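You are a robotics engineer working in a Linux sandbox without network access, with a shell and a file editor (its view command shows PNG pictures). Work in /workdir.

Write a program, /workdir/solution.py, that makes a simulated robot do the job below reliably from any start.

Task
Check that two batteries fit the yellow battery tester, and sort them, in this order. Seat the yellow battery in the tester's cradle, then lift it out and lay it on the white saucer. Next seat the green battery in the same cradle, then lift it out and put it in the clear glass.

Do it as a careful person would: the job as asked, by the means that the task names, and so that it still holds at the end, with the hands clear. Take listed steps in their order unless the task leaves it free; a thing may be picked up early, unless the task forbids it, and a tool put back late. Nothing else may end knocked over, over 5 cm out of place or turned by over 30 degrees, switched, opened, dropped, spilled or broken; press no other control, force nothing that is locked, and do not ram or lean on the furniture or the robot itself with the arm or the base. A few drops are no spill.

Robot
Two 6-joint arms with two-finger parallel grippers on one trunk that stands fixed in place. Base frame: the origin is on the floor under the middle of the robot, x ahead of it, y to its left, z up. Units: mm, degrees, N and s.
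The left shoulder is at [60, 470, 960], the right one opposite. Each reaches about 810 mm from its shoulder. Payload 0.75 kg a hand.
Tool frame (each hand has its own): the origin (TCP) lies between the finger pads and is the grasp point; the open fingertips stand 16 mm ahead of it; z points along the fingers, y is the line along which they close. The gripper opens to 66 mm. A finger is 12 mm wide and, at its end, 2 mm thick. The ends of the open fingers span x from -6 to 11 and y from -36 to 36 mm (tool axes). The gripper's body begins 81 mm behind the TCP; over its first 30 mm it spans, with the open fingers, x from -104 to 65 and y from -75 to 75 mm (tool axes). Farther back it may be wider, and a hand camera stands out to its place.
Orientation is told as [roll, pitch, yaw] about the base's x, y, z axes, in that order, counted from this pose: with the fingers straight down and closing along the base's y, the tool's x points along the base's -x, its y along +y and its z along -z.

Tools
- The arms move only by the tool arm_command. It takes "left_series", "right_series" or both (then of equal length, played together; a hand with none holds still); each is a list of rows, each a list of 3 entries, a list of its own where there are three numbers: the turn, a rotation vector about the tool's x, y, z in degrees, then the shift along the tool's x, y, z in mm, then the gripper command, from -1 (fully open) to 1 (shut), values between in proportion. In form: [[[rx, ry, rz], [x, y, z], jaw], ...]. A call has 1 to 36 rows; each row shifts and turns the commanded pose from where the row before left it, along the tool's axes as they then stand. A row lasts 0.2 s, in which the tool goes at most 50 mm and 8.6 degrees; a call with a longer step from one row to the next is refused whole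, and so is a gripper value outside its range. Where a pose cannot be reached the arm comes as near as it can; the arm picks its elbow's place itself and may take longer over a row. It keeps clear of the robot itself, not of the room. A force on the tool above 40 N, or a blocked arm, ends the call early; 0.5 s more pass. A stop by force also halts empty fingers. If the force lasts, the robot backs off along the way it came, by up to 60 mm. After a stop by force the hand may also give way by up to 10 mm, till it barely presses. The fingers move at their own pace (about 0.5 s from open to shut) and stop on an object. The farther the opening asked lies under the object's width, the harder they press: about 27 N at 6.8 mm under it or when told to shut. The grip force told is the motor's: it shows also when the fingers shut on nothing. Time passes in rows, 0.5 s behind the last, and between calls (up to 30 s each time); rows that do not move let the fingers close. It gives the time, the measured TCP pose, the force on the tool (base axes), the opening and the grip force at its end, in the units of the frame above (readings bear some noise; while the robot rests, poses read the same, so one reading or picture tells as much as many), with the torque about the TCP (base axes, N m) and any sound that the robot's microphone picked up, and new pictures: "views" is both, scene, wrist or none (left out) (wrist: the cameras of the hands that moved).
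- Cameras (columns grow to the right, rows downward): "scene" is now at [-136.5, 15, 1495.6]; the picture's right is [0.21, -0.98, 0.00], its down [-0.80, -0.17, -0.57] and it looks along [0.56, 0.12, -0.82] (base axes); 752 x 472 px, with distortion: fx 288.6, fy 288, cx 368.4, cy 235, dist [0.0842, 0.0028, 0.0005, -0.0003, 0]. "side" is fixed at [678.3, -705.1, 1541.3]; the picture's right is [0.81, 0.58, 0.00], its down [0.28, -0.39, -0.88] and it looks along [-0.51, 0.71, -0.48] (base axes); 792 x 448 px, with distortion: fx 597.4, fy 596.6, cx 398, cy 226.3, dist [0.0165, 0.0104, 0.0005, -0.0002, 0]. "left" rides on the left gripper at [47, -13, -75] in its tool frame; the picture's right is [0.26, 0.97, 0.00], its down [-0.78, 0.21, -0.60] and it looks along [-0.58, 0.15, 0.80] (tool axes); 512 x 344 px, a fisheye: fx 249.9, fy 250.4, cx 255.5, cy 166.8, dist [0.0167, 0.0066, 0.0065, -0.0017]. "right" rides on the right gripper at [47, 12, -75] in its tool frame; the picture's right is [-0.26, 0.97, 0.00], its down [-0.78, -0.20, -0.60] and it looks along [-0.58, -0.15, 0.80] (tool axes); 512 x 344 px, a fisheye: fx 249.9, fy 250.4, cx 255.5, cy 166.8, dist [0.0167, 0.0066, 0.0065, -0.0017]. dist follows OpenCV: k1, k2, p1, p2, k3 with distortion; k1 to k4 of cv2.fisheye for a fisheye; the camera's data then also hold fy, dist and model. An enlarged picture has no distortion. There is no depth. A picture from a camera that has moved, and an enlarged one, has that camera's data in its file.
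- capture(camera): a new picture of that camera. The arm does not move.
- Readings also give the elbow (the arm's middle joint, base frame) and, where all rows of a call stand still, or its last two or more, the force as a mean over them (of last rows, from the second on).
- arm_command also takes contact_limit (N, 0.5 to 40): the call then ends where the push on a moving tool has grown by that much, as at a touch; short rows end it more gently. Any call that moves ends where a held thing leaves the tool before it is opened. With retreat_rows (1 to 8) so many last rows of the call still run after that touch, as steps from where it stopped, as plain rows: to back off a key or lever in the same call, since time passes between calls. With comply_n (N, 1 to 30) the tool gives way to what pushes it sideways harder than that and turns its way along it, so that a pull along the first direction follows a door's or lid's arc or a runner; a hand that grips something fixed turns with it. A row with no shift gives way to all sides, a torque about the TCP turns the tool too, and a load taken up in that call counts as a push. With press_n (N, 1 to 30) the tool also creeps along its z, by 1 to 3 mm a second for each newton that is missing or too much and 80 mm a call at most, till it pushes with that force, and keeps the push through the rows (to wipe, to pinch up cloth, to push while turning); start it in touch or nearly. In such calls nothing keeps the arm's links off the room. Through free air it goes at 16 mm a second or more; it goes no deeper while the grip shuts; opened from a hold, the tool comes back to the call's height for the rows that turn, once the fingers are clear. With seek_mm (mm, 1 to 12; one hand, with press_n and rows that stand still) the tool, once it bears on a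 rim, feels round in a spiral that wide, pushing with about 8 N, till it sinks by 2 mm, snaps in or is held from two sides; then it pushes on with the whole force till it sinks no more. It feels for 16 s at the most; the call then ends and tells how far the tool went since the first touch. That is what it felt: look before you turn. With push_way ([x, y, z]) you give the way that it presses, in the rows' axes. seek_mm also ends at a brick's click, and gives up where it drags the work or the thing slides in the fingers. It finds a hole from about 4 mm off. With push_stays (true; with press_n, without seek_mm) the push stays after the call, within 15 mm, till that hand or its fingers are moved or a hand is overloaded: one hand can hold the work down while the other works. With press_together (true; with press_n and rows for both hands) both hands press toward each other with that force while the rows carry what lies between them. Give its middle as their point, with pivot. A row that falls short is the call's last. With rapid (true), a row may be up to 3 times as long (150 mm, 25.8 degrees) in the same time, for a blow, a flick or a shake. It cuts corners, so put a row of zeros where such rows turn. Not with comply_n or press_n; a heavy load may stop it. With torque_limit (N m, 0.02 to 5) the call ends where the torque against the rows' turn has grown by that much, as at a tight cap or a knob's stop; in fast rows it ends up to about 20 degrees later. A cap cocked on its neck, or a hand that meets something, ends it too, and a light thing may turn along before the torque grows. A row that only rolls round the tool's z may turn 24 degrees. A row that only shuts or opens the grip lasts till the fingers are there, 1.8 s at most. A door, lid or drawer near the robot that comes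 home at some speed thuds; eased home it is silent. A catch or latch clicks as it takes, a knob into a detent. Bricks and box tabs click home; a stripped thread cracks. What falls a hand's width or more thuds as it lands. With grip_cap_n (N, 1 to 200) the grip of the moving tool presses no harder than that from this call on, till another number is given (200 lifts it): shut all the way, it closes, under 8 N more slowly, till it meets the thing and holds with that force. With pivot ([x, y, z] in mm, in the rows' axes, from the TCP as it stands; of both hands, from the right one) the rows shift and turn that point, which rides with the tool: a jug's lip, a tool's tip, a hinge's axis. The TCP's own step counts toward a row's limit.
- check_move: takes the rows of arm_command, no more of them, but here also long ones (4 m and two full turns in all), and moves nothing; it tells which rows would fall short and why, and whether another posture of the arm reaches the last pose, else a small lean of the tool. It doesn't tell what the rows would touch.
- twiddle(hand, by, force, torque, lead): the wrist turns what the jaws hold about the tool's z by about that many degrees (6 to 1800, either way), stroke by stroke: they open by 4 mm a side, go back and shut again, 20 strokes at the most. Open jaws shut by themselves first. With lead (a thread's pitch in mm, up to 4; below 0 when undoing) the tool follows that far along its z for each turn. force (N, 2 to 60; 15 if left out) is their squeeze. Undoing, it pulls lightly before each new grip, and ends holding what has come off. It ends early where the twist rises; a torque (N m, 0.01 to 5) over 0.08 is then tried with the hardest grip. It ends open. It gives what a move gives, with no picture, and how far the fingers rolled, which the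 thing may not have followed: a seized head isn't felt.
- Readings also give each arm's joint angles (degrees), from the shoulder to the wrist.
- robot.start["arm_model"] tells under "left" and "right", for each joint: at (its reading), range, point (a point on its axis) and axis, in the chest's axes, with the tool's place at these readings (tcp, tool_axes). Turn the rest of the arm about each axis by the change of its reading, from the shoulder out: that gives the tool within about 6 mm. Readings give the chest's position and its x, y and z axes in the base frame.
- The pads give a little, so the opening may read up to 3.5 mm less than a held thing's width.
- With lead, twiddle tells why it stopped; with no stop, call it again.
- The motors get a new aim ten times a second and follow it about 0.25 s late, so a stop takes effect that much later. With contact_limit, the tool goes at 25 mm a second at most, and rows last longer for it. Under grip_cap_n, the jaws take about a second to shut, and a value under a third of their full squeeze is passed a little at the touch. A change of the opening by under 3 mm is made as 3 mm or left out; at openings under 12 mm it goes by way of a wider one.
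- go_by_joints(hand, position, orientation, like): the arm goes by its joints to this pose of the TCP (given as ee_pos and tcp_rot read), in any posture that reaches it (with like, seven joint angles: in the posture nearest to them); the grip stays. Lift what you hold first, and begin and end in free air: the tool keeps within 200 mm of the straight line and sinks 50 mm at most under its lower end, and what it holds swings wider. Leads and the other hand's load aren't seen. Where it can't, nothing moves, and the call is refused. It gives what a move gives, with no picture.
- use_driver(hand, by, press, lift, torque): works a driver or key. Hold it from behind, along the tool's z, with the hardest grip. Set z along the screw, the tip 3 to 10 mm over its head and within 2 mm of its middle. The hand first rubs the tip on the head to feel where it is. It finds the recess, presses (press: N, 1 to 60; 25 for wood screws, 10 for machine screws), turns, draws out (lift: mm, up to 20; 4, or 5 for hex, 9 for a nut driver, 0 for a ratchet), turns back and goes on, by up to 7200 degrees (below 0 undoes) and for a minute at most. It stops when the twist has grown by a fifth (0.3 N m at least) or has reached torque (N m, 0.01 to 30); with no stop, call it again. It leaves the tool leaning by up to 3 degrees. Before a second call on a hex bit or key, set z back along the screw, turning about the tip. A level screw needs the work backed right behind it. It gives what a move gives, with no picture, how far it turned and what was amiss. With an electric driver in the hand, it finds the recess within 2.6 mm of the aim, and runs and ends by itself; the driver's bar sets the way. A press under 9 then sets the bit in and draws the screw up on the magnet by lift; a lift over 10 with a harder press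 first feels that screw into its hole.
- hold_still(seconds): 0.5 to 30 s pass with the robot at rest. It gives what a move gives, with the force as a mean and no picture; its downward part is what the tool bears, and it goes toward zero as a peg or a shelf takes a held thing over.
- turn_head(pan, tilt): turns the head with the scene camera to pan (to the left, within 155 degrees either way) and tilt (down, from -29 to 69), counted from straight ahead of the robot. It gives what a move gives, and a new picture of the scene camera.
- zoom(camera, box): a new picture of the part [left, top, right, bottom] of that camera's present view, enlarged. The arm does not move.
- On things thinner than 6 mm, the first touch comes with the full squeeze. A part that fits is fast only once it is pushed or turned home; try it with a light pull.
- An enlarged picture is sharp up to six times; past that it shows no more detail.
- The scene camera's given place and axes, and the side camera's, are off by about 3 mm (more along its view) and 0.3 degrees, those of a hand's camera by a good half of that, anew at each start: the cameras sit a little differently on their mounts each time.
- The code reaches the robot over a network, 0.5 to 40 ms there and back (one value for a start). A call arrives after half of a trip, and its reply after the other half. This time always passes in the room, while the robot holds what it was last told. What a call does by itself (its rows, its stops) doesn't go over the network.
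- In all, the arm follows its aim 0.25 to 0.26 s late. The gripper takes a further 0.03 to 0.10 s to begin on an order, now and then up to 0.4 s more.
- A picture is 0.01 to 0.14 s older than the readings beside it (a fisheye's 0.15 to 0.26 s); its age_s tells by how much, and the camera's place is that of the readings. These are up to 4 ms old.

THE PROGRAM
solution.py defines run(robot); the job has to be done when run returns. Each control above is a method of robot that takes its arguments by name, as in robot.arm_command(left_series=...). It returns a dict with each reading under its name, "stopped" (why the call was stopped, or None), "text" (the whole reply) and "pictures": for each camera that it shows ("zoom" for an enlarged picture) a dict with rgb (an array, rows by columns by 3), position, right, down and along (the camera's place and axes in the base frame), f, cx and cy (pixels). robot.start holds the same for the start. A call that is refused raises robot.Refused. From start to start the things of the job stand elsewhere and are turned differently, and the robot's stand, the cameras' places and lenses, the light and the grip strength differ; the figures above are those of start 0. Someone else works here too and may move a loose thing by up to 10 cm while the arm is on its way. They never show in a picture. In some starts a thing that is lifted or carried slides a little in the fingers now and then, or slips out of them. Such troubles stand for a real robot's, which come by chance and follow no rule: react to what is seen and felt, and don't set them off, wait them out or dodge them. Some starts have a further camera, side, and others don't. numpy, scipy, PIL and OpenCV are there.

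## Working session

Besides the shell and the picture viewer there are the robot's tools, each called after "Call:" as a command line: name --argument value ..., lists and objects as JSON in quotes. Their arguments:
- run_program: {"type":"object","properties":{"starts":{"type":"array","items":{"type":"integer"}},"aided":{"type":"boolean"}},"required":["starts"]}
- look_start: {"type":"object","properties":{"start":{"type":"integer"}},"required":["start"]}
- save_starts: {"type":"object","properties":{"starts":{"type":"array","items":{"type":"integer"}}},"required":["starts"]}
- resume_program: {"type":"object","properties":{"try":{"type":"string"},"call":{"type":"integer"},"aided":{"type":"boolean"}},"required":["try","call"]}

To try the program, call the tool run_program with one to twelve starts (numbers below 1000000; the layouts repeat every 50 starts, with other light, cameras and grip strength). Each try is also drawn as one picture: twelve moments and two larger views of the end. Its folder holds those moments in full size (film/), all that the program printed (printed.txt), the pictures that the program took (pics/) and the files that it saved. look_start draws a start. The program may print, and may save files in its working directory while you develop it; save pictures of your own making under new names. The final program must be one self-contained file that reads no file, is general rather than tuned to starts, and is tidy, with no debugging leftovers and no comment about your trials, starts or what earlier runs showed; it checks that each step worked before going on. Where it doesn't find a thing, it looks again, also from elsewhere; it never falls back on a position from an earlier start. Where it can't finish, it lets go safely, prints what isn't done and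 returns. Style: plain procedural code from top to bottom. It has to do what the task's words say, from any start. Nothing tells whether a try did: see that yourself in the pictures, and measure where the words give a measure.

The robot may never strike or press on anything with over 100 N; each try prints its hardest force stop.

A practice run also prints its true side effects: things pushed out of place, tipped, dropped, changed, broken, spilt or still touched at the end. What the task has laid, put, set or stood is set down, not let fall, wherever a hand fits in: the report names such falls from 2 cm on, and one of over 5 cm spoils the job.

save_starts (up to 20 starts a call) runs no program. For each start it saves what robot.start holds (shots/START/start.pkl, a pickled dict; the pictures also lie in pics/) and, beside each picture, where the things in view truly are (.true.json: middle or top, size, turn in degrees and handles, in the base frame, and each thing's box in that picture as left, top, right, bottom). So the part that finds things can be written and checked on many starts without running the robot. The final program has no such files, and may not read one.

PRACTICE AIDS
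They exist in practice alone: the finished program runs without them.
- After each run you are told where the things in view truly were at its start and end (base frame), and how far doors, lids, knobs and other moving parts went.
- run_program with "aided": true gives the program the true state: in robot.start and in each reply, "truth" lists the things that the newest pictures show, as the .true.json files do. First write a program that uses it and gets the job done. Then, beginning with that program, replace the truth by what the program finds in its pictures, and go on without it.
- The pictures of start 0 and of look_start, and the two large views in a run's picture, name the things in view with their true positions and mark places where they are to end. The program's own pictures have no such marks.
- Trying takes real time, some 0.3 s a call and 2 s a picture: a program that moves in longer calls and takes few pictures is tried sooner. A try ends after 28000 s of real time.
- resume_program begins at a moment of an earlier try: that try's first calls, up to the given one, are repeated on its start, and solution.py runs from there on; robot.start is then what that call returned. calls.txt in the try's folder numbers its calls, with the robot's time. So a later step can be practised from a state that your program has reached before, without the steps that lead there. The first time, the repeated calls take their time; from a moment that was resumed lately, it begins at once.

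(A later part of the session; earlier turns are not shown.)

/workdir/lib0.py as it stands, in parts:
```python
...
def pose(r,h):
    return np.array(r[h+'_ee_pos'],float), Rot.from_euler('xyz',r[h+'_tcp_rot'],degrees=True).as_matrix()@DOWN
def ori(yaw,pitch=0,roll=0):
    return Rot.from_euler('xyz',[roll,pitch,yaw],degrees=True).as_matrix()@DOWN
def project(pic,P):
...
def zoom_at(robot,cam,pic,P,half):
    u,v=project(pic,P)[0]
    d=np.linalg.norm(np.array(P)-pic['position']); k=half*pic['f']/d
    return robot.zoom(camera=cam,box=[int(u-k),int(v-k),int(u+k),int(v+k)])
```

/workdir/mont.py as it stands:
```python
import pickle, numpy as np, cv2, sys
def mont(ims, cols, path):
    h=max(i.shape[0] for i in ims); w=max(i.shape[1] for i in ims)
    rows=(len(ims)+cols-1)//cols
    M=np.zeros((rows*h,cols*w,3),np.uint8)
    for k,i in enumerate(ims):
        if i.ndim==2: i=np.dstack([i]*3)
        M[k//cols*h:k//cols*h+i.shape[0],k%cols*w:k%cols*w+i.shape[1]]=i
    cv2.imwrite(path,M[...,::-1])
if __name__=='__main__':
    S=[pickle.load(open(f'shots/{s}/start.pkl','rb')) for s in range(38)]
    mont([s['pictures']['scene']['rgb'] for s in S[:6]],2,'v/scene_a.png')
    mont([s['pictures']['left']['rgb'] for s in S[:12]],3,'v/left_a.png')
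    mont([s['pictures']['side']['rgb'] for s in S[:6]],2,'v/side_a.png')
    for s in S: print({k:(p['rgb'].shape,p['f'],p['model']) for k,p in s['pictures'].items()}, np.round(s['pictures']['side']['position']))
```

View /workdir/v/a.png

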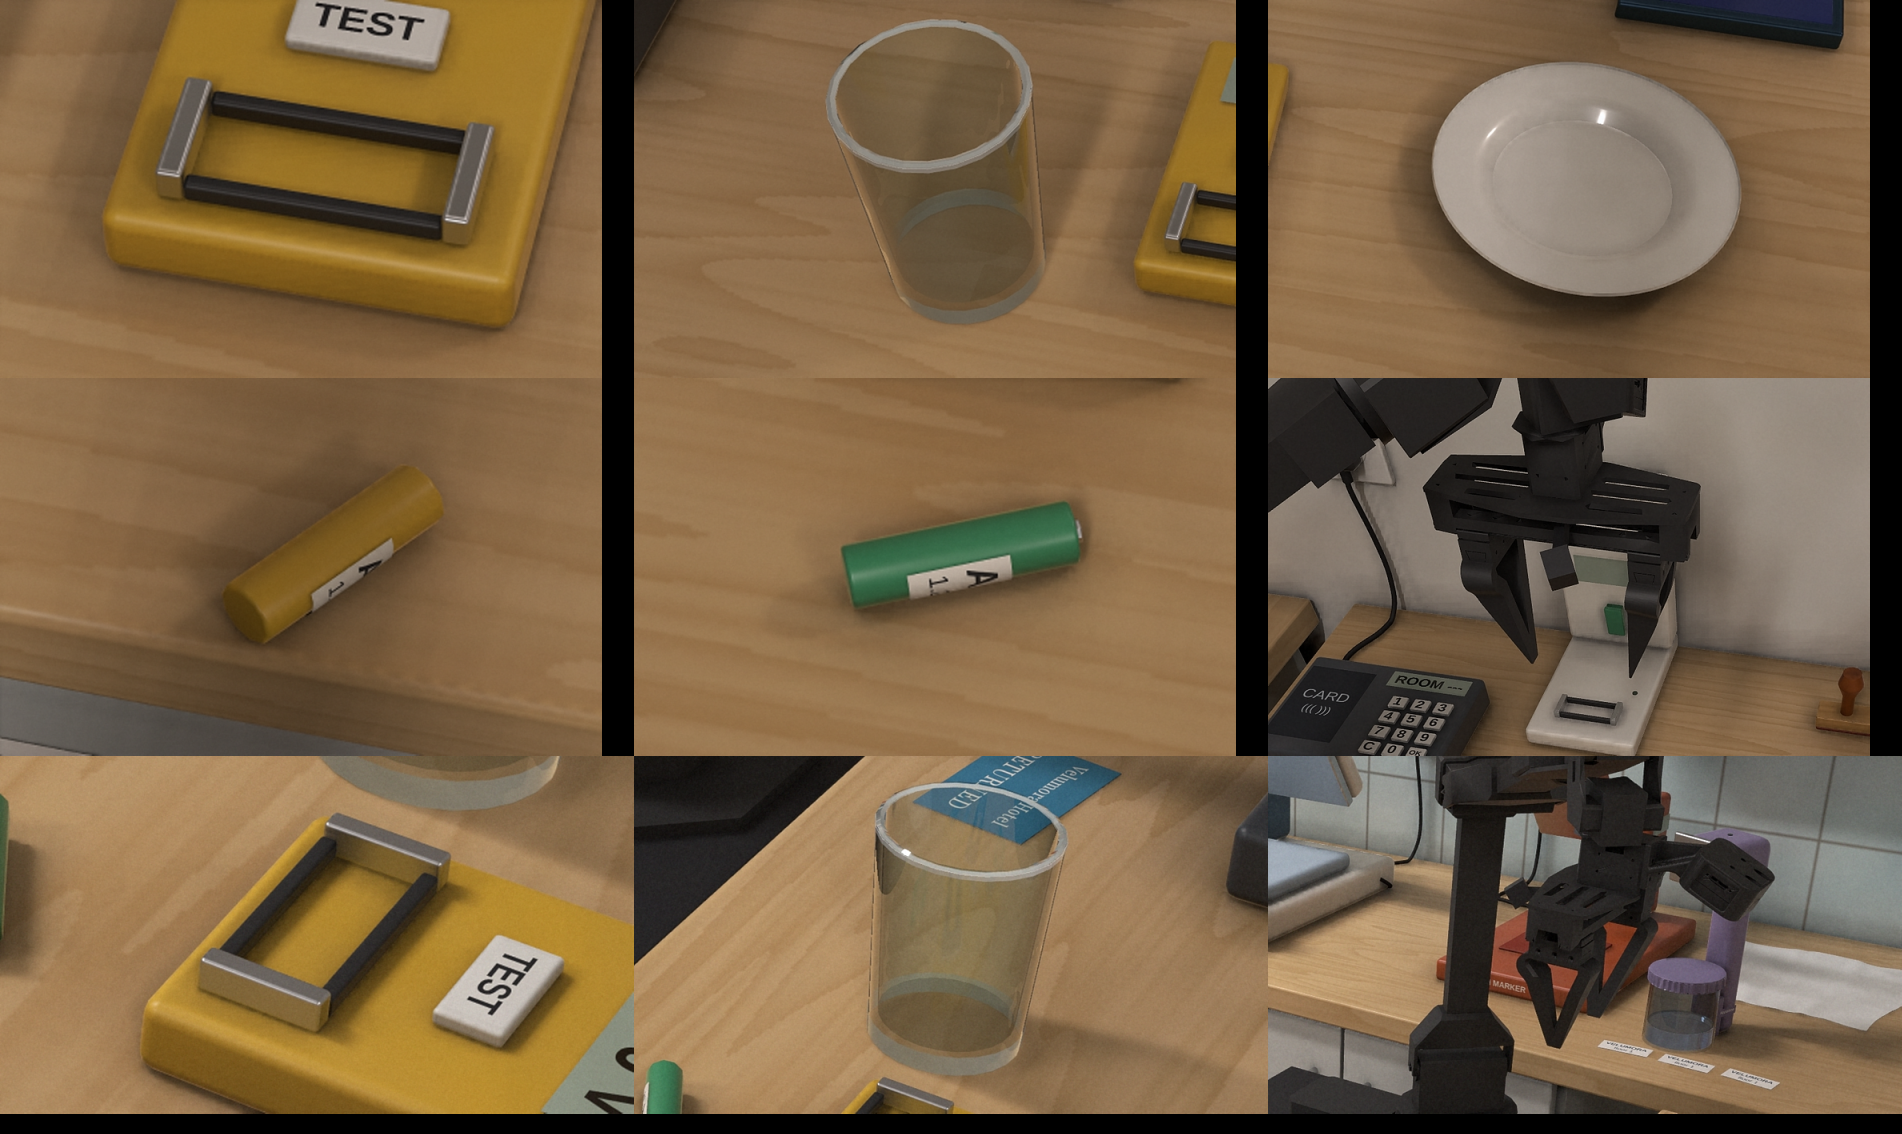

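View /workdir/v/b.png

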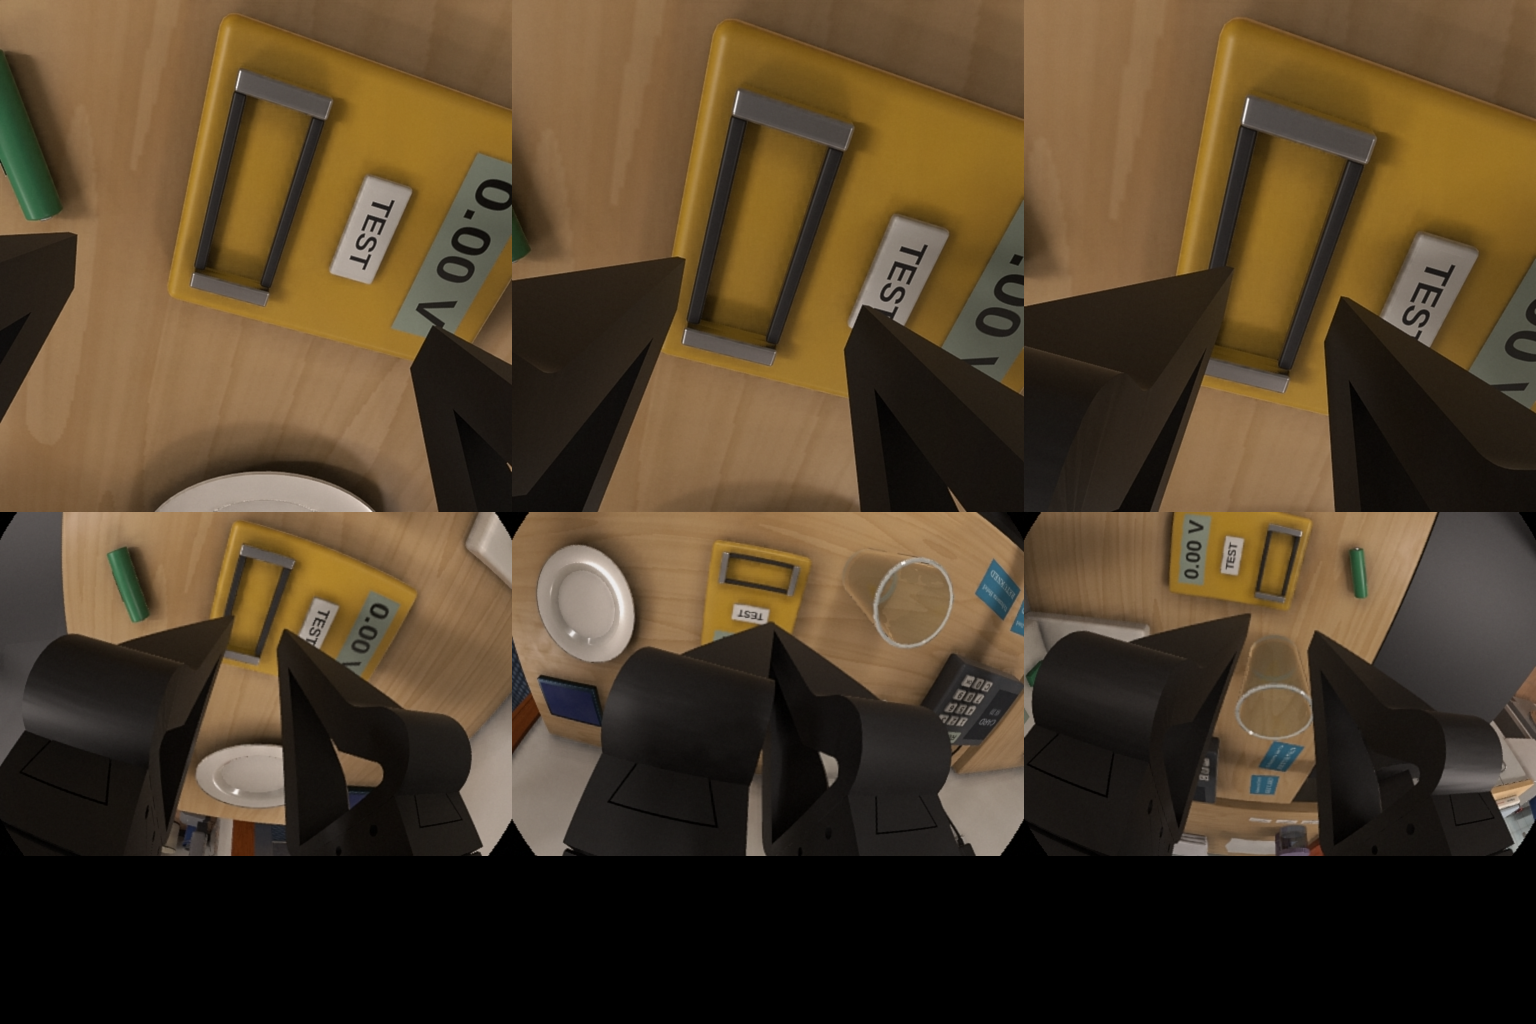

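View /workdir/v/c.png

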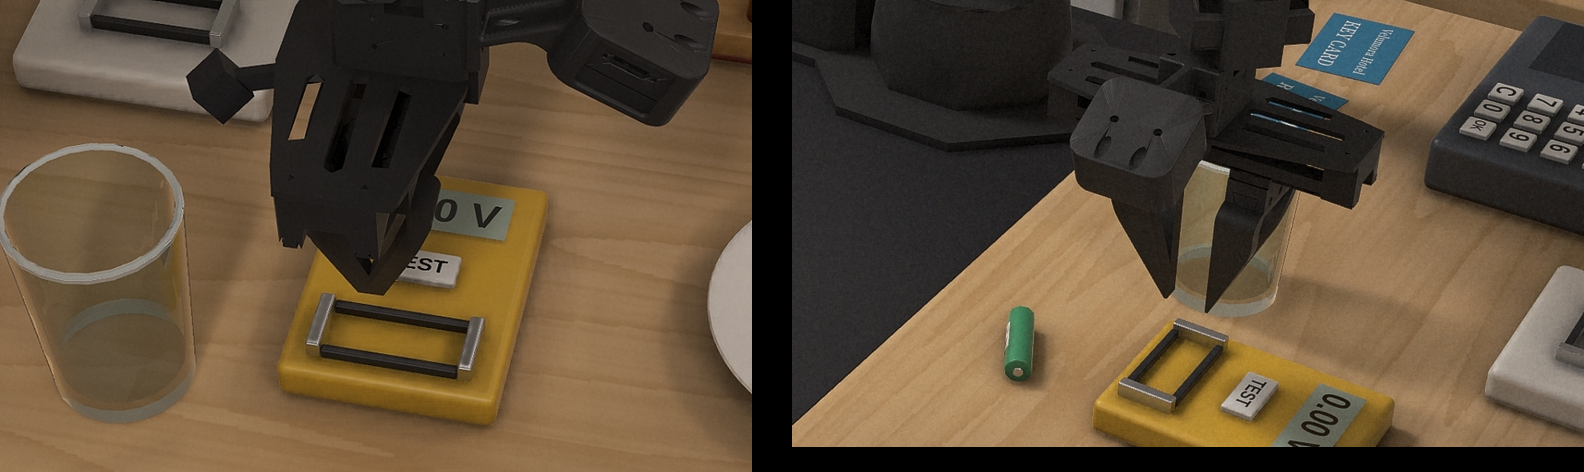

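```bash
cd /workdir && cat >> lib0.py <<'E'
J=[0,1,3,4,5,6]
def fk(m,q,jac=False):
    R=np.eye(3);t=np.zeros(3);ax=[];pt=[]
    for j,a in zip(J,q):
        u=np.array(m['axis'][j]);u=u/np.linalg.norm(u);c=np.array(m['point'][j])+[0,0,960]
        ax.append(R@u);pt.append(R@c+t)
        Q=cv2.Rodrigues(u*np.radians(a-m['at'][j]))[0]
        t=R@(c-Q@c)+t;R=R@Q
    p=R@(np.array(m['tcp'])+[0,0,960])+t
    U,_,V=np.linalg.svd(np.array(m['tool_axes']).T)
    RR=R@U@V
    if jac: return p,RR,np.vstack([np.cross(ax,p-np.array(pt)).T,np.array(ax).T])
    return p,RR
def ik(m,p,R,q):
    q=np.array(q,float)
    for i in range(40):
        p0,R0,Jm=fk(m,q,True)
        e=np.r_[p-p0,200*Rot.from_matrix(R@R0.T).as_rotvec()]
        if np.linalg.norm(e)<1e-3:break
        Jm[3:]*=200
        d=np.degrees(np.linalg.solve(Jm.T@Jm+4*np.eye(6),Jm.T@e)); q+=d/max(1,abs(d).max()/20)
    return q
def joints(r,h): return np.array(r[h+'_joint angles'])[J]
def jrows(m,q0,q1,jaw,n=None):
    p0,R0=fk(m,q0);p1,R1=fk(m,q1)
    n=n or int(max(1,np.ceil(np.linalg.norm(p1-p0)/30),np.ceil(abs(q1-q0).sum()/8)))
    out=[]
    for i in range(1,n+1):
        p1,R1=fk(m,q0+(q1-q0)*i/n)
        out.append([np.degrees(Rot.from_matrix(R0.T@R1).as_rotvec()).tolist(),(R0.T@(p1-p0)).tolist(),jaw]);p0,R0=p1,R1
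    return out
def play(robot,h,rs,still=3,views=None):
    rs=rs+[[[0,0,0],[0,0,0],rs[-1][2]]]*still
    while rs:
        kw={h+'_series':rs[:36]};rs=rs[36:]
        if views and not rs: kw['views']=views
        r=robot.arm_command(**kw)
        if r['stopped']: print('STOP',r['stopped'])
    return r
E
cat lib0.py > solution.py; cat >> solution.py <<'E'
def run(robot):
    s=robot.start; m=s['arm_model']['left']; log=[]
    cr=[t for t in s['truth'] if t['name']=='battery tester cradle'][0]['top']
    cr=np.array(cr)
    q=ik(m,*pose(s,'left'),joints(s,'left'))
    def go(q1,jaw,tag,views=None,still=3):
        nonlocal q
        r=play(robot,'left',jrows(m,q,q1,jaw),still,views); q=q1.copy(); r.pop('truth',None); log.append((tag,q.copy(),r)); return r
    rng=np.random.default_rng(1)
    # pose errors
    for k in range(22):
        yaw=rng.choice([-90,-90,90,0,-45,-140])+rng.uniform(-15,15)
        R=Rot.from_rotvec(np.r_[rng.uniform(-20,20,2),0],degrees=True).as_matrix()@ori(yaw)
        p=cr+np.r_[rng.uniform(-70,30),rng.uniform(-60,60),rng.uniform(130,180)]+R[:,0]*40
        g=q.copy(); g[5]=g[0]+yaw
        q1=ik(m,p,R,g)
        if q1[2]<25 or np.linalg.norm(fk(m,q1)[0]-p)>1: continue
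        go(q1,0.2,'view','wrist',6)
    q0=ik(m,cr+[0,0,150],ori(-90),[47,16,71,0,94,-42])
    go(q0,0.2,'base')
    for k,d in enumerate([3]+[0.1]*4+[-0.3]*14+[-0.1]*5+[0.3]*14+[0.05]*4):
        go(q+d,0.2,'step','wrist' if k%3==0 else None)
    r=robot.hold_still(seconds=3); log.append(('hold',q.copy(),r))
    if cr[1]==150:
        R=np.array([[0,0,-1],[1,0,0],[0,-1,0]],float).T
        q1=ik(m,np.array([300,-20,1270.]),R,[50,0,70,80,40,0]); print(q1)
        for a in range(-165,166,30):
            q1=q1.copy(); q1[5]=a
            r=go(q1,1-14/33,'carve')
            z=zoom_at(robot,'scene',s['pictures']['scene'],[300,50,1265],125)
            r['pictures']=z['pictures']
    pickle.dump((s,log),open('log.pkl','wb'))
E
```

```text
(no output)
```

Call:
run_program --starts '[0,1,16]' --aided true

```text
start 0: the program ran to its end; ended at 205 s after 92 calls; force stops 0; side effects: none; picture: runs/004_start0/film.png
truly, at the start (base frame, mm): rechargeable battery middle [232.0, -56.0, 887.0], turned -42.0 degrees; battery tester cradle top [352.0, 150.0, 898.0], turned 0.0 degrees; saucer middle [412.0, -39.0, 889.0], turned 69.0 degrees; rechargeable battery middle [272.0, 142.0, 887.0], turned -64.0 degrees; water glass middle [331.0, 260.0, 926.0], turned -58.0 degrees; battery test button middle [392.0, 150.0, 900.0], slid to -0.0 (shut 0.0, open 2.0); battery tester middle [390.0, 150.0, 893.0], turned -90.0 degrees; encoder enter key middle [404.0, 443.0, 917.0], slid to -0.0 (shut 0.0, open 2.0); encoder nine key middle [427.0, 443.0, 917.0], slid to -0.0 (shut 0.0, open 2.0); encoder six key middle [450.0, 443.0, 917.0], slid to -0.0 (shut 0.0, open 2.0); encoder zero key middle [404.0, 468.0, 917.0], slid to -0.0 (shut 0.0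, open 2.0); returned key card middle [278.0, 460.0, 880.0], turned -98.0 degrees; encoder eight key middle [427.0, 468.0, 917.0], slid to -0.0 (shut 0.0, open 2.0); encoder three key middle [473.0, 443.0, 917.0], slid to -0.0 (shut 0.0, open 2.0); encoder five key middle [450.0, 468.0, 917.0], slid to -0.0 (shut 0.0, open 2.0); encoder clear key middle [404.0, 493.0, 917.0], slid to -0.0 (shut 0.0, open 2.0)
truly, at the end (base frame, mm): rechargeable battery middle [232.0, -56.0, 887.0], turned -42.0 degrees; battery tester cradle top [352.0, 150.0, 898.0], turned 0.0 degrees; saucer middle [412.0, -39.0, 889.0], turned 69.0 degrees; rechargeable battery middle [272.0, 142.0, 887.0], turned -64.0 degrees; water glass middle [331.0, 260.0, 926.0], turned -58.0 degrees; battery test button middle [392.0, 150.0, 900.0], slid to -0.0 (shut 0.0, open 2.0); battery tester middle [390.0, 150.0, 893.0], turned -90.0 degrees
truly, parts that move: battery test button slides from 0 (shut) to 2 (open) mm: -0 at the start, -0 to -0 on the way, -0 at the end; encoder enter key slides from 0 (shut) to 2 (open) mm: -0 at the start, -0 to -0 on the way, -0 at the end; encoder nine key slides from 0 (shut) to 2 (open) mm: -0 at the start, -0 to -0 on the way, -0 at the end; encoder six key slides from 0 (shut) to 2 (open) mm: -0 at the start, -0 to -0 on the way, -0 at the end; encoder zero key slides from 0 (shut) to 2 (open) mm: -0 at the start, -0 to -0 on the way, -0 at the end; encoder eight key slides from 0 (shut) to 2 (open) mm: -0 at the start, -0 to -0 on the way, -0 at the end; encoder three key slides from 0 (shut) to 2 (open) mm: -0 at the start, -0 to -0 on the way, -0 at the end; encoder five key slides from 0 (shut) to 2 (open) mm: -0 at the start, -0 to -0 on the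 way, -0 at the end
[ 50.41025021   3.33261138  83.97589904  86.67971365  39.67927041
 -85.76545729]

start 1: the program ran to its end; ended at 185 s after 68 calls; force stops 0; side effects: none; picture: runs/004_start1/film.png
truly, at the start (base frame, mm): rechargeable battery middle [262.0, 15.0, 887.0], turned -124.0 degrees; battery tester cradle top [352.0, 200.0, 898.0], turned 0.0 degrees; saucer middle [423.0, 34.0, 889.0], turned 87.0 degrees; rechargeable battery middle [369.0, 308.0, 887.0], turned 111.0 degrees; water glass middle [257.0, 322.0, 926.0], turned 12.0 degrees; battery test button middle [392.0, 200.0, 900.0], slid to -0.0 (shut 0.0, open 2.0); encoder enter key middle [404.0, 493.0, 917.0], slid to -0.0 (shut 0.0, open 2.0); battery tester middle [390.0, 200.0, 893.0], turned -90.0 degrees; encoder nine key middle [427.0, 493.0, 917.0], slid to -0.0 (shut 0.0, open 2.0); returned key card middle [278.0, 510.0, 880.0], turned -98.0 degrees; encoder zero key middle [404.0, 518.0, 917.0], slid to -0.0 (shut 0.0, open 2.0); encoder six key middle [450.0, 493.0, 917.0], slid to -0.0 (shut 0.0, open 2.0); encoder eight key middle [427.0, 518.0, 917.0], slid to -0.0 (shut 0.0, open 2.0); encoder clear key middle [404.0, 543.0, 917.0], slid to -0.0 (shut 0.0, open 2.0); encoder five key middle [450.0, 518.0, 917.0], slid to -0.0 (shut 0.0, open 2.0); encoder three key middle [473.0, 493.0, 917.0], slid to -0.0 (shut 0.0, open 2.0)
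truly, at the end (base frame, mm): rechargeable battery middle [262.0, 15.0, 887.0], turned -124.0 degrees; battery tester cradle top [352.0, 200.0, 898.0], turned 0.0 degrees; saucer middle [423.0, 34.0, 889.0], turned 87.0 degrees; rechargeable battery middle [369.0, 308.0, 887.0], turned 111.0 degrees; water glass middle [257.0, 322.0, 926.0], turned 12.0 degrees; battery test button middle [392.0, 200.0, 900.0], slid to -0.0 (shut 0.0, open 2.0); battery tester middle [390.0, 200.0, 893.0], turned -90.0 degrees; rubber stamp middle [578.0, 80.0, 914.0], turned -90.0 degrees; encoder enter key middle [404.0, 493.0, 917.0], slid to -0.0 (shut 0.0, open 2.0); encoder nine key middle [427.0, 493.0, 917.0], slid to -0.0 (shut 0.0, open 2.0); stationery drawer middle [358.0, 70.0, 701.0], slid to 0.0 (shut 0.0, open 296.0); encoder six key middle [450.0, 493.0, 917.0], slid to -0.0 (shut 0.0, open 2.0); returned key card middle [278.0, 510.0, 880.0], turned -98.0 degrees; encoder zero key middle [404.0, 518.0, 917.0], slid to -0.0 (shut 0.0, open 2.0); encoder three key middle [473.0, 493.0, 917.0], slid to -0.0 (shut 0.0, open 2.0); battery charger switch middle [631.0, 350.0, 935.0], turned to -8.0 degrees (shut -8.0, open 8.0)
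truly, parts that move: battery test button slides from 0 (shut) to 2 (open) mm: -0 at the start, -0 to -0 on the way, -0 at the end; encoder enter key slides from 0 (shut) to 2 (open) mm: -0 at the start, -0 to -0 on the way, -0 at the end; encoder nine key slides from 0 (shut) to 2 (open) mm: -0 at the start, -0 to -0 on the way, -0 at the end; encoder zero key slides from 0 (shut) to 2 (open) mm: -0 at the start, -0 to -0 on the way, -0 at the end; encoder six key slides from 0 (shut) to 2 (open) mm: -0 at the start, -0 to -0 on the way, -0 at the end; encoder eight key slides from 0 (shut) to 2 (open) mm: -0 at the start, -0 to -0 on the way, -0 at the end; encoder clear key slides from 0 (shut) to 2 (open) mm: -0 at the start, -0 to -0 on the way, -0 at the end; encoder five key slides from 0 (shut) to 2 (open) mm: -0 at the start, -0 to -0 on the way, -0 at the end

start 16: the program ran to its end; ended at 166 s after 66 calls; force stops 0; side effects: none; picture: runs/004_start16/film.png
truly, at the start (base frame, mm): rechargeable battery middle [289.0, -59.0, 887.0], turned -45.0 degrees; battery tester cradle top [402.0, 100.0, 898.0], turned 0.0 degrees; saucer middle [445.0, -49.0, 889.0], turned 84.0 degrees; rechargeable battery middle [287.0, 122.0, 887.0], turned 175.0 degrees; water glass middle [362.0, 288.0, 926.0], turned 15.0 degrees; battery test button middle [442.0, 100.0, 900.0], slid to -0.0 (shut 0.0, open 2.0); battery tester middle [440.0, 100.0, 893.0], turned -90.0 degrees; returned key card middle [328.0, 410.0, 880.0], turned -98.0 degrees; encoder enter key middle [454.0, 393.0, 917.0], slid to -0.0 (shut 0.0, open 2.0); encoder nine key middle [477.0, 393.0, 917.0], slid to -0.0 (shut 0.0, open 2.0); encoder zero key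 middle [454.0, 418.0, 917.0], slid to -0.0 (shut 0.0, open 2.0); encoder six key middle [500.0, 393.0, 917.0], slid to -0.0 (shut 0.0, open 2.0); encoder eight key middle [477.0, 418.0, 917.0], slid to -0.0 (shut 0.0, open 2.0); encoder clear key middle [454.0, 443.0, 917.0], slid to -0.0 (shut 0.0, open 2.0); encoder five key middle [500.0, 418.0, 917.0], slid to -0.0 (shut 0.0, open 2.0); encoder three key middle [523.0, 393.0, 917.0], slid to -0.0 (shut 0.0, open 2.0)
truly, at the end (base frame, mm): rechargeable battery middle [289.0, -59.0, 887.0], turned -45.0 degrees; battery tester cradle top [402.0, 100.0, 898.0], turned 0.0 degrees; saucer middle [445.0, -49.0, 889.0], turned 84.0 degrees; rechargeable battery middle [287.0, 122.0, 887.0], turned 175.0 degrees; water glass middle [362.0, 288.0, 926.0], turned 15.0 degrees; battery test button middle [442.0, 100.0, 900.0], slid to -0.0 (shut 0.0, open 2.0); battery tester middle [440.0, 100.0, 893.0], turned -90.0 degrees; rubber stamp middle [628.0, -20.0, 914.0], turned -90.0 degrees; stationery drawer middle [408.0, -30.0, 701.0], slid to 0.0 (shut 0.0, open 296.0); encoder enter key middle [454.0, 393.0, 917.0], slid to -0.0 (shut 0.0, open 2.0); ink pad middle [618.0, -150.0, 885.0], turned -90.0 degrees; encoder nine key middle [477.0, 393.0, 917.0], slid to -0.0 (shut 0.0, open 2.0); battery charger switch middle [681.0, 250.0, 935.0], turned to -8.0 degrees (shut -8.0, open 8.0); encoder zero key middle [454.0, 418.0, 917.0], slid to -0.0 (shut 0.0, open 2.0); returned key card middle [328.0, 410.0, 880.0], turned -98.0 degrees; key card encoder middle [508.0, 470.0, 897.0], turned -90.0 degrees
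truly, parts that move: battery test button slides from 0 (shut) to 2 (open) mm: -0 at the start, -0 to -0 on the way, -0 at the end; encoder enter key slides from 0 (shut) to 2 (open) mm: -0 at the start, -0 to -0 on the way, -0 at the end; encoder nine key slides from 0 (shut) to 2 (open) mm: -0 at the start, -0 to -0 on the way, -0 at the end; encoder zero key slides from 0 (shut) to 2 (open) mm: -0 at the start, -0 to -0 on the way, -0 at the end; encoder six key slides from 0 (shut) to 2 (open) mm: -0 at the start, -0 to -0 on the way, -0 at the end; encoder eight key slides from 0 (shut) to 2 (open) mm: -0 at the start, -0 to -0 on the way, -0 at the end; encoder clear key slides from 0 (shut) to 2 (open) mm: -0 at the start, -0 to -0 on the way, -0 at the end; encoder five key slides from 0 (shut) to 2 (open) mm: -0 at the start, -0 to -0 on the way, -0 at the end
```

```bash
cd /workdir && cat > an1.py <<'E'
from lib0 import *
from mont import mont
np.set_printoptions(precision=2,suppress=True,linewidth=170)
try:
    import matplotlib; print('mpl')
except Exception as e: print(e)
for st in (0,16):
    s,log=pickle.load(open(f'runs/004_start{st}/log.pkl','rb')); m=s['arm_model']['left']
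    prev=joints(s,'left')
    for i,(tag,qc,r) in enumerate(log):
        q=ik(m,*pose(r,'left'),joints(r,'left'))
        if (st==0 and tag in('step','base','hold')) or (tag=='view' and i<9):
            print(tag,r['clock'],'moved',q-prev,'lag',qc-q,'chk %.2f'%abs(q-joints(r,'left')).max())
        prev=q
s,log=pickle.load(open(f'runs/004_start0/log.pkl','rb'))
mont([cv2.resize(r['pictures']['zoom']['rgb'],None,fx=.6,fy=.6,interpolation=cv2.INTER_AREA) for t,q,r in log if t=='carve'],3,'v/a.png')
E
python3 an1.py
```

```text
No module named 'matplotlib'
view 5.8 moved [ -4.57  15.12  -2.03  22.75 -11.27 101.77] lag [-0.13  0.31 -0.4   0.32 -0.27  0.37] chk 0.07
view 13.1 moved [ 14.07 -14.76  29.59 -40.35 -23.86 -91.61] lag [-0.03 -1.32  0.4  -0.05 -0.23 -0.17] chk 0.14
view 18.2 moved [  3.31  11.08 -19.33   5.17   6.32  87.41] lag [-0.11  0.45 -0.51  0.35 -0.02 -0.06] chk 0.05
view 25.7 moved [ -25.46  -15.26   17.25   19.03    1.63 -148.21] lag [-0.26 -1.31  0.47  0.16  0.07 -0.23] chk 0.06
view 30.7 moved [  3.04  15.5  -17.47  15.56  12.3  -53.87] lag [ 0.05  0.39 -0.09  0.34 -0.1  -0.6 ] chk 0.11
view 36.6 moved [ 14.56  -2.96   2.5  -11.21   9.29 119.43] lag [-0.09 -1.53  0.51  0.26  0.07 -0.11] chk 0.10
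view 41.3 moved [  0.05   4.79  -6.01 -16.04   0.47  83.29] lag [ 0.1   0.66 -0.61 -0.25 -0.06  0.23] chk 0.03
view 49.8 moved [  -4.89  -10.48   11.3   -11.87  -14.57 -187.99] lag [-0.22 -1.7   0.75 -0.34 -0.49 -0.53] chk 0.11
view 54.7 moved [-12.5   -9.14  12.01  16.82 -22.45 -53.6 ] lag [-0.33 -1.21  0.29  0.08 -0.13 -0.31] chk 0.06
base 115.6 moved [ -6.36   8.67 -14.73   4.15  -0.98 -19.47] lag [-0.47  0.76 -0.81  0.42 -0.12 -0.46] chk 0.06
step 117.3 moved [2.55 3.05 1.88 3.38 2.5  2.78] lag [-0.03  0.71  0.32  0.04  0.39 -0.24] chk 0.06
step 118.6 moved [ 0.05  0.38 -0.07  0.1   0.39  0.21] lag [ 0.02  0.43  0.49  0.04  0.1  -0.35] chk 0.05
step 120.0 moved [ 0.23 -0.06  0.28 -0.04 -0.    0.04] lag [-0.11  0.59  0.31  0.18  0.21 -0.29] chk 0.08
step 121.3 moved [ 0.04  0.17  0.22  0.25  0.08 -0.03] lag [-0.05  0.52  0.18  0.03  0.23 -0.16] chk 0.05
step 122.6 moved [ 0.03  0.   -0.    0.02 -0.01  0.13] lag [ 0.02  0.62  0.29  0.11  0.33 -0.19] chk 0.08
step 123.9 moved [ 0.   -0.01  0.01 -0.2   0.09  0.01] lag [-0.28  0.33 -0.03  0.01 -0.05 -0.5 ] chk 0.09
step 125.2 moved [-0.28 -0.    0.01 -0.2  -0.26 -0.21] lag [-0.3   0.03 -0.33 -0.09 -0.09 -0.59] chk 0.08
step 126.5 moved [-0.28 -0.04 -0.03 -0.43 -0.24 -0.31] lag [-0.33 -0.24 -0.6   0.04 -0.15 -0.58] chk 0.05
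step 127.8 moved [-0.43  0.03 -0.29 -0.12 -0.28 -0.47] lag [-0.2  -0.57 -0.61 -0.14 -0.17 -0.41] chk 0.11
step 129.2 moved [-0.05 -0.06 -0.17 -0.61 -0.14 -0.08] lag [-0.44 -0.81 -0.74  0.17 -0.33 -0.62] chk 0.09
step 130.5 moved [-0.4   0.   -0.88 -0.28 -0.22 -0.36] lag [-0.35 -1.11 -0.16  0.15 -0.4  -0.56] chk 0.05
step 131.8 moved [-0.47  0.02 -0.15 -0.32 -0.62 -0.43] lag [-0.17 -1.44 -0.31  0.16 -0.08 -0.43] chk 0.05
step 133.1 moved [-0.19  0.   -0.51 -0.26  0.04 -0.11] lag [-0.28 -1.74 -0.1   0.12 -0.42 -0.62] chk 0.06
step 134.4 moved [-0.36 -0.33  0.11 -0.05 -0.41 -0.89] lag [-0.22 -1.71 -0.51 -0.13 -0.31 -0.03] chk 0.05
step 135.7 moved [-0.33 -0.31 -0.47 -0.41 -0.12 -0.07] lag [-0.18 -1.7  -0.34 -0.02 -0.49 -0.25] chk 0.08
step 137.0 moved [-0.15 -0.3  -0.38 -0.42 -0.36 -0.19] lag [-0.33 -1.7  -0.26  0.1  -0.43 -0.36] chk 0.08
step 138.3 moved [-0.27 -0.26 -0.12 -0.34 -0.46 -0.29] lag [-0.37 -1.74 -0.44  0.13 -0.28 -0.37] chk 0.08
step 139.7 moved [-0.36 -0.44 -0.31 -0.2  -0.38 -0.38] lag [-0.31 -1.6  -0.43  0.04 -0.2  -0.29] chk 0.05
step 141.0 moved [-0.33 -0.48  0.01 -0.32 -0.51 -0.24] lag [-0.28 -1.42 -0.74  0.06  0.02 -0.35] chk 0.08
step 142.3 moved [-0.11  0.02 -0.47  0.06  0.09 -0.11] lag [-0.27 -1.54 -0.37 -0.1  -0.17 -0.34] chk 0.12
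step 143.6 moved [-0.07 -0.28  0.03 -0.09 -0.39 -0.07] lag [-0.3  -1.37 -0.5  -0.11  0.11 -0.37] chk 0.06
step 144.9 moved [-0.14  0.04 -0.16  0.01  0.11 -0.24] lag [-0.26 -1.51 -0.45 -0.21 -0.1  -0.23] chk 0.14
step 146.2 moved [ 0.01 -0.03 -0.2  -0.29 -0.05 -0.  ] lag [-0.37 -1.58 -0.35 -0.02 -0.15 -0.33] chk 0.10
step 147.6 moved [-0.09 -0.22  0.12 -0.01 -0.32 -0.08] lag [-0.38 -1.46 -0.57 -0.11  0.07 -0.35] chk 0.13
step 148.9 moved [-0.03  0.05 -0.08  0.07  0.09 -0.03] lag [-0.05 -1.21 -0.19  0.12  0.28 -0.02] chk 0.06
step 150.2 moved [ 0.24  0.09 -0.18  0.29  0.51  0.24] lag [ 0.01 -1.    0.29  0.13  0.07  0.04] chk 0.14
step 151.5 moved [ 0.23 -0.06  0.49  0.29 -0.02  0.24] lag [ 0.09 -0.64  0.09  0.13  0.39  0.1 ] chk 0.06
step 152.8 moved [0.44 0.01 0.15 0.08 0.34 0.54] lag [-0.06 -0.35  0.25  0.35  0.35 -0.14] chk 0.13
step 154.1 moved [ 0.15 -0.05  0.14  0.52  0.38  0.17] lag [ 0.1  -0.01  0.4   0.13  0.28 -0.  ] chk 0.04
step 155.4 moved [ 0.32 -0.01  0.36  0.32  0.34  0.23] lag [0.08 0.3  0.35 0.11 0.24 0.06] chk 0.10
step 156.8 moved [ 0.43  0.1  -0.09  0.11  0.47  0.44] lag [-0.05  0.5   0.73  0.31  0.07 -0.08] chk 0.08
step 158.1 moved [0.16 0.45 0.38 0.51 0.42 0.2 ] lag [ 0.09  0.35  0.66  0.1  -0.06  0.03] chk 0.08
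step 159.4 moved [0.4  0.09 0.36 0.06 0.1  0.42] lag [-0.01  0.56  0.6   0.34  0.14 -0.09] chk 0.06
step 160.7 moved [0.32 0.42 0.48 0.48 0.4  0.47] lag [-0.03  0.44  0.42  0.16  0.04 -0.26] chk 0.04
step 162.0 moved [0.41 0.14 0.59 0.3  0.02 0.34] lag [-0.14  0.6   0.13  0.16  0.31 -0.29] chk 0.21
step 163.3 moved [0.25 0.34 0.09 0.37 0.24 0.29] lag [-0.09  0.56  0.34  0.09  0.37 -0.28] chk 0.08
step 164.6 moved [0.27 0.25 0.52 0.11 0.2  0.21] lag [-0.05  0.61  0.12  0.28  0.47 -0.19] chk 0.09
step 166.0 moved [ 0.14  0.46 -0.04  0.61  0.58  0.21] lag [ 0.11  0.45  0.46 -0.03  0.18 -0.1 ] chk 0.06
step 167.3 moved [ 0.01 -0.08  0.34  0.02 -0.12  0.01] lag [ 0.15  0.58  0.17  0.    0.35 -0.07] chk 0.12
step 168.6 moved [ 0.13  0.02  0.11 -0.03  0.09  0.15] lag [ 0.07  0.61  0.12  0.08  0.32 -0.17] chk 0.06
step 169.9 moved [0. 0. 0. 0. 0. 0.] lag [ 0.12  0.66  0.17  0.13  0.37 -0.12] chk 0.06
step 171.2 moved [ 0.21  0.05 -0.02 -0.02  0.03  0.31] lag [-0.04  0.66  0.24  0.2   0.39 -0.38] chk 0.08
hold 174.7 moved [0. 0. 0. 0. 0. 0.] lag [-0.04  0.66  0.24  0.2   0.39 -0.38] chk 0.08
view 4.0 moved [  7.53  17.45   2.53 -16.68 -29.61   6.31] lag [ 0.08  0.4   0.41 -0.25 -0.42  0.33] chk 0.11
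view 9.7 moved [  2.97  16.75 -28.63   5.    11.74  86.61] lag [ 0.18  0.02  0.08  0.17 -0.25  0.53] chk 0.20
view 17.5 moved [ -21.62  -18.46   26.7    18.61   -3.64 -141.12] lag [-0.06 -1.69  0.74 -0.25 -0.4  -0.45] chk 0.05
view 22.9 moved [  2.33  19.28 -27.82  16.37  17.58 -51.03] lag [ 0.26  0.1   0.07  0.15 -0.21 -0.63] chk 0.18
view 28.8 moved [ 12.54  -4.17   5.98 -11.62   8.35 114.71] lag [ 0.09 -1.96  0.73 -0.07 -0.06  0.06] chk 0.06
view 33.8 moved [  0.32   8.16 -13.92 -17.89   4.41  80.21] lag [ 0.05 -0.17  0.53  0.15 -0.38  0.34] chk 0.14
view 42.9 moved [  -4.39  -15.5    23.26  -10.89  -21.71 -187.87] lag [-0.14 -1.65  0.26 -0.19 -0.15 -0.36] chk 0.11
view 47.8 moved [-10.51 -10.4   15.9   16.42 -24.38 -49.36] lag [-0.16 -1.43  0.28  0.18 -0.2  -0.34] chk 0.04
view 51.8 moved [ 7.06 -5.64  9.38 -7.01 -3.33 48.31] lag [ 0.11 -1.56  0.54 -0.26 -0.13  0.24] chk 0.04
```

View /workdir/v/a.png

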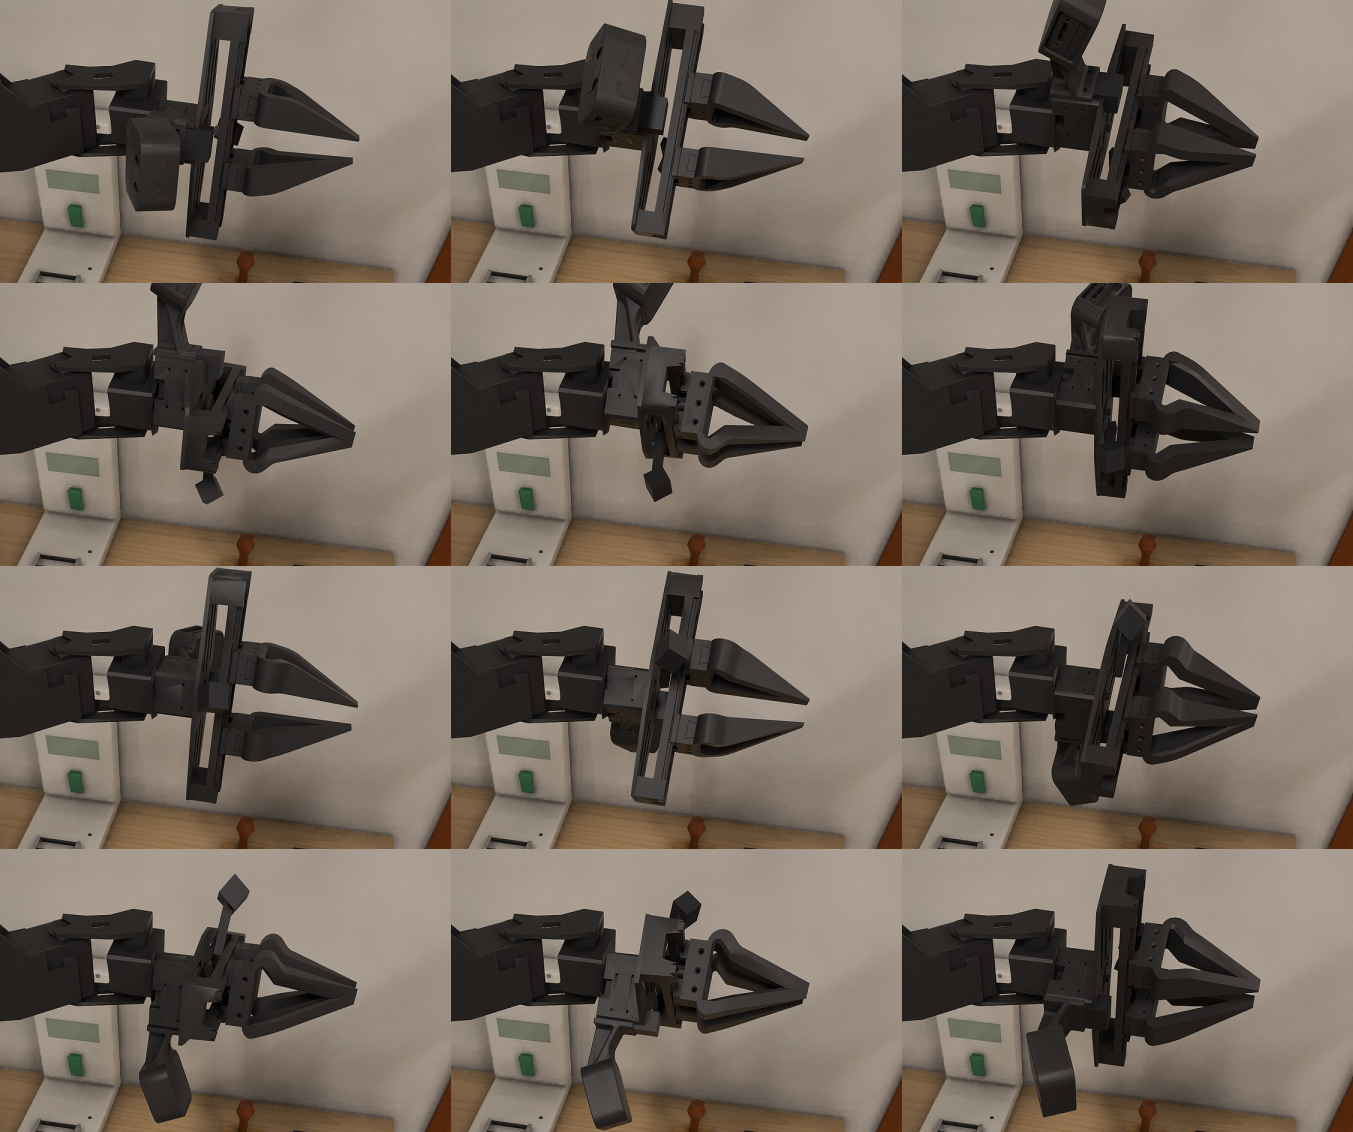

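```bash
cd /workdir && cat > carve.py <<'E'
from lib0 import *
from scipy.optimize import minimize, least_squares
np.set_printoptions(precision=1,suppress=True,linewidth=170)
s,log=pickle.load(open(f'runs/004_start0/log.pkl','rb'))
V=[]
for t,q,r in log:
    if t!='carve':continue
    pic=r['pictures']['zoom']; g=pic['rgb'].astype(np.float32).mean(2)
    mk=(cv2.GaussianBlur(g,(0,0),0.6)<97).astype(np.uint8)
    sd=cv2.distanceTransform(1-mk,cv2.DIST_L2,5)-cv2.distanceTransform(mk,cv2.DIST_L2,5)
    V.append((pic,sd,*pose(r,'left')))
from scipy.ndimage import map_coordinates
def out(x,G):
    E=Rot.from_rotvec(x[:3],degrees=True).as_matrix(); w=np.full(len(G),-99.)
    for pic,sd,p,R in V:
        uv=project(pic,G@(E@R).T+p+x[3:])
        w=np.maximum(w,map_coordinates(sd,[uv[:,1],uv[:,0]],order=1,cval=-5))
    return w
G=np.mgrid[-40:41:3,-80:81:3,-125:20:3].reshape(3,-1).T.astype(float)
wt=np.where(G[:,2]>-40,5,1)
f=lambda x:-(wt/(1+np.exp(np.clip(out(np.r_[x[0],0,x[1],x[2],0,x[3]],G),-30,30)))).sum()
o=minimize(f,[0,0,0,0],method='Powell',options=dict(xtol=.05,ftol=1e-3)); print(o.x,o.fun)
x=np.r_[o.x[0],0,o.x[1],o.x[2],0,o.x[3]]
for z in list(range(26,-60,-4))+list(range(-60,-150,-6)):
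    G=np.mgrid[-120:81:.5,-90:91:.5,z:z+1].reshape(3,-1).T.astype(float)
    I=G[out(x,G)<0]
    if len(I):
        A=I[I[:,1]>0];B=I[I[:,1]<0]
        print(z,'x',I[:,0].min(),I[:,0].max(),'y',I[:,1].min(),I[:,1].max(),'in',B[:,1].max() if len(B) else 0,A[:,1].min() if len(A) else 0,'circle',np.hstack(cv2.minEnclosingCircle(I[:,:2].astype(np.float32))))
E
time python3 carve.py
cat > rect.py <<'E'
from lib0 import *
from mont import mont
import json
def load(f):
    p=json.load(open(f+'.json')); p={k:(np.array(v) if isinstance(v,list) else v) for k,v in p.items()}; p['rgb']=cv2.imread(f+'.png')[...,::-1].copy(); return p
def ortho(pic,c,half,res):
    a=np.arange(-half,half,res); X,Y=np.meshgrid(-a,-a,indexing='ij')
    uv=project(pic,np.c_[X.ravel(),Y.ravel(),0*X.ravel()]+c).astype(np.float32).reshape(len(a),len(a),2)
    return cv2.remap(pic['rgb'],uv,None,cv2.INTER_LINEAR)
if __name__=='__main__':
    ims=[]
    for f in('001_zoom','008_zoom'):
        im=ortho(load('runs/003_start0/pics/'+f),[392,150,898],70,.2)
        for k in range(0,700,50):
            for l in range(0,700,50): cv2.circle(im,(k,l),1,(255,0,0),-1)
        ims.append(im)
    mont(ims,2,'v/a.png')
E
python3 rect.py
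```

```text
[  -0.8   -1.7  666.2 -338.1] -84399.35564628876
26 x -39.5 41.5 y -62.0 62.0 in -17.0 16.5 circle [ 1.  -0.2 64.9]
22 x -41.0 42.5 y -64.0 63.5 in -17.0 16.5 circle [ 0.6 -0.5 67. ]
18 x -43.0 43.0 y -66.0 66.0 in -17.0 17.0 circle [ 0.  -0.2 69.3]
14 x -44.5 44.5 y -68.0 68.0 in -17.5 17.0 circle [ 0.  -0.2 71.1]
10 x -46.0 45.5 y -70.0 70.0 in -17.0 17.0 circle [-0.5 -0.2 73.5]
6 x -48.5 46.5 y -72.0 72.0 in -17.5 17.0 circle [-0.5 -0.2 75.4]
2 x -50.0 48.0 y -74.0 73.5 in -17.5 18.0 circle [-1.2 -0.2 77.5]
-2 x -52.0 48.0 y -76.0 76.0 in -17.5 18.0 circle [-1.8 -0.2 79.7]
-6 x -54.0 50.0 y -78.0 77.5 in -17.5 19.0 circle [-1.9 -0.3 82. ]
-10 x -55.5 51.0 y -80.0 80.0 in -18.0 18.5 circle [-2.5 -0.2 83.9]
-14 x -57.0 52.0 y -82.0 81.5 in -18.0 19.0 circle [-2.6 -0.1 85.8]
-18 x -59.0 52.5 y -83.5 83.5 in -19.0 19.0 circle [-3.  -0.2 87.8]
-22 x -60.5 53.5 y -85.0 85.0 in -21.0 20.0 circle [-3.3 -0.1 89.6]
-26 x -62.5 55.0 y -86.5 86.5 in -20.5 20.0 circle [-3.5 -0.4 91.3]
-30 x -64.0 57.5 y -88.0 88.0 in -21.5 21.0 circle [-3.6 -0.3 93.2]
-34 x -65.5 68.0 y -89.5 89.0 in -2.5 20.5 circle [-2.7 -0.4 95.1]
-38 x -67.0 72.5 y -90.0 90.0 in -1.0 21.5 circle [-1.8  0.1 97. ]
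-42 x -68.5 76.0 y -90.0 90.5 in -0.5 21.5 circle [-0.5 -0.2 99.1]
-46 x -77.5 80.0 y -90.0 90.5 in -0.5 0.5 circle [  0.8  -0.5 101.1]
-50 x -79.5 80.5 y -90.0 90.5 in -0.5 0.5 circle [  1.2  -0.6 102.6]
-54 x -80.5 80.5 y -90.0 90.5 in -0.5 0.5 circle [  1.6  -0.5 104. ]
-58 x -82.0 80.5 y -90.0 90.5 in -0.5 0.5 circle [  1.8   0.  105.3]
-60 x -83.0 80.5 y -90.0 90.5 in -0.5 0.5 circle [  1.    0.  105.7]
-66 x -83.0 80.5 y -90.0 90.5 in -0.5 0.5 circle [  0.   -0.2 106.6]
-72 x -75.0 73.5 y -86.5 86.5 in -19.0 18.5 circle [ -1.   -0.2 105.7]
-78 x -70.0 67.0 y -90.0 90.5 in -21.0 20.5 circle [ -0.8   0.  103.5]
-84 x -58.5 56.5 y -90.0 90.5 in -24.5 24.0 circle [-1.  -0.2 97.6]
-90 x -58.5 56.0 y -90.0 90.5 in -25.5 25.5 circle [-0.9  0.2 97. ]
-96 x -58.0 56.5 y -90.0 90.5 in -25.5 25.0 circle [-1.   0.  96.9]
-102 x -57.5 56.0 y -90.0 90.5 in -25.5 25.0 circle [-1.  -0.2 97.1]
-108 x -57.5 56.0 y -90.0 90.5 in -25.5 25.0 circle [-1.  -0.2 96.9]
-114 x -63.0 73.0 y -90.0 90.5 in -9.0 25.5 circle [-1.5  0.  96.9]
-120 x -60.0 74.0 y -90.0 90.5 in -0.5 0.5 circle [ 0.5  1.1 97.4]
-126 x -73.0 72.5 y -90.0 90.5 in -0.5 0.5 circle [ -1.8  -0.4 108.8]
-132 x -78.5 75.5 y -90.0 90.5 in -0.5 0.5 circle [ -2.5  -0.1 108.9]
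-138 x -81.5 77.5 y -90.0 90.5 in -0.5 0.5 circle [ -2.2  -0.1 109.1]
-144 x -44.0 80.5 y -90.0 90.5 in -0.5 0.5 circle [  9.    0.1 100.3]
real	0m41.387s
user	1m17.674s
sys	0m0.306s
```

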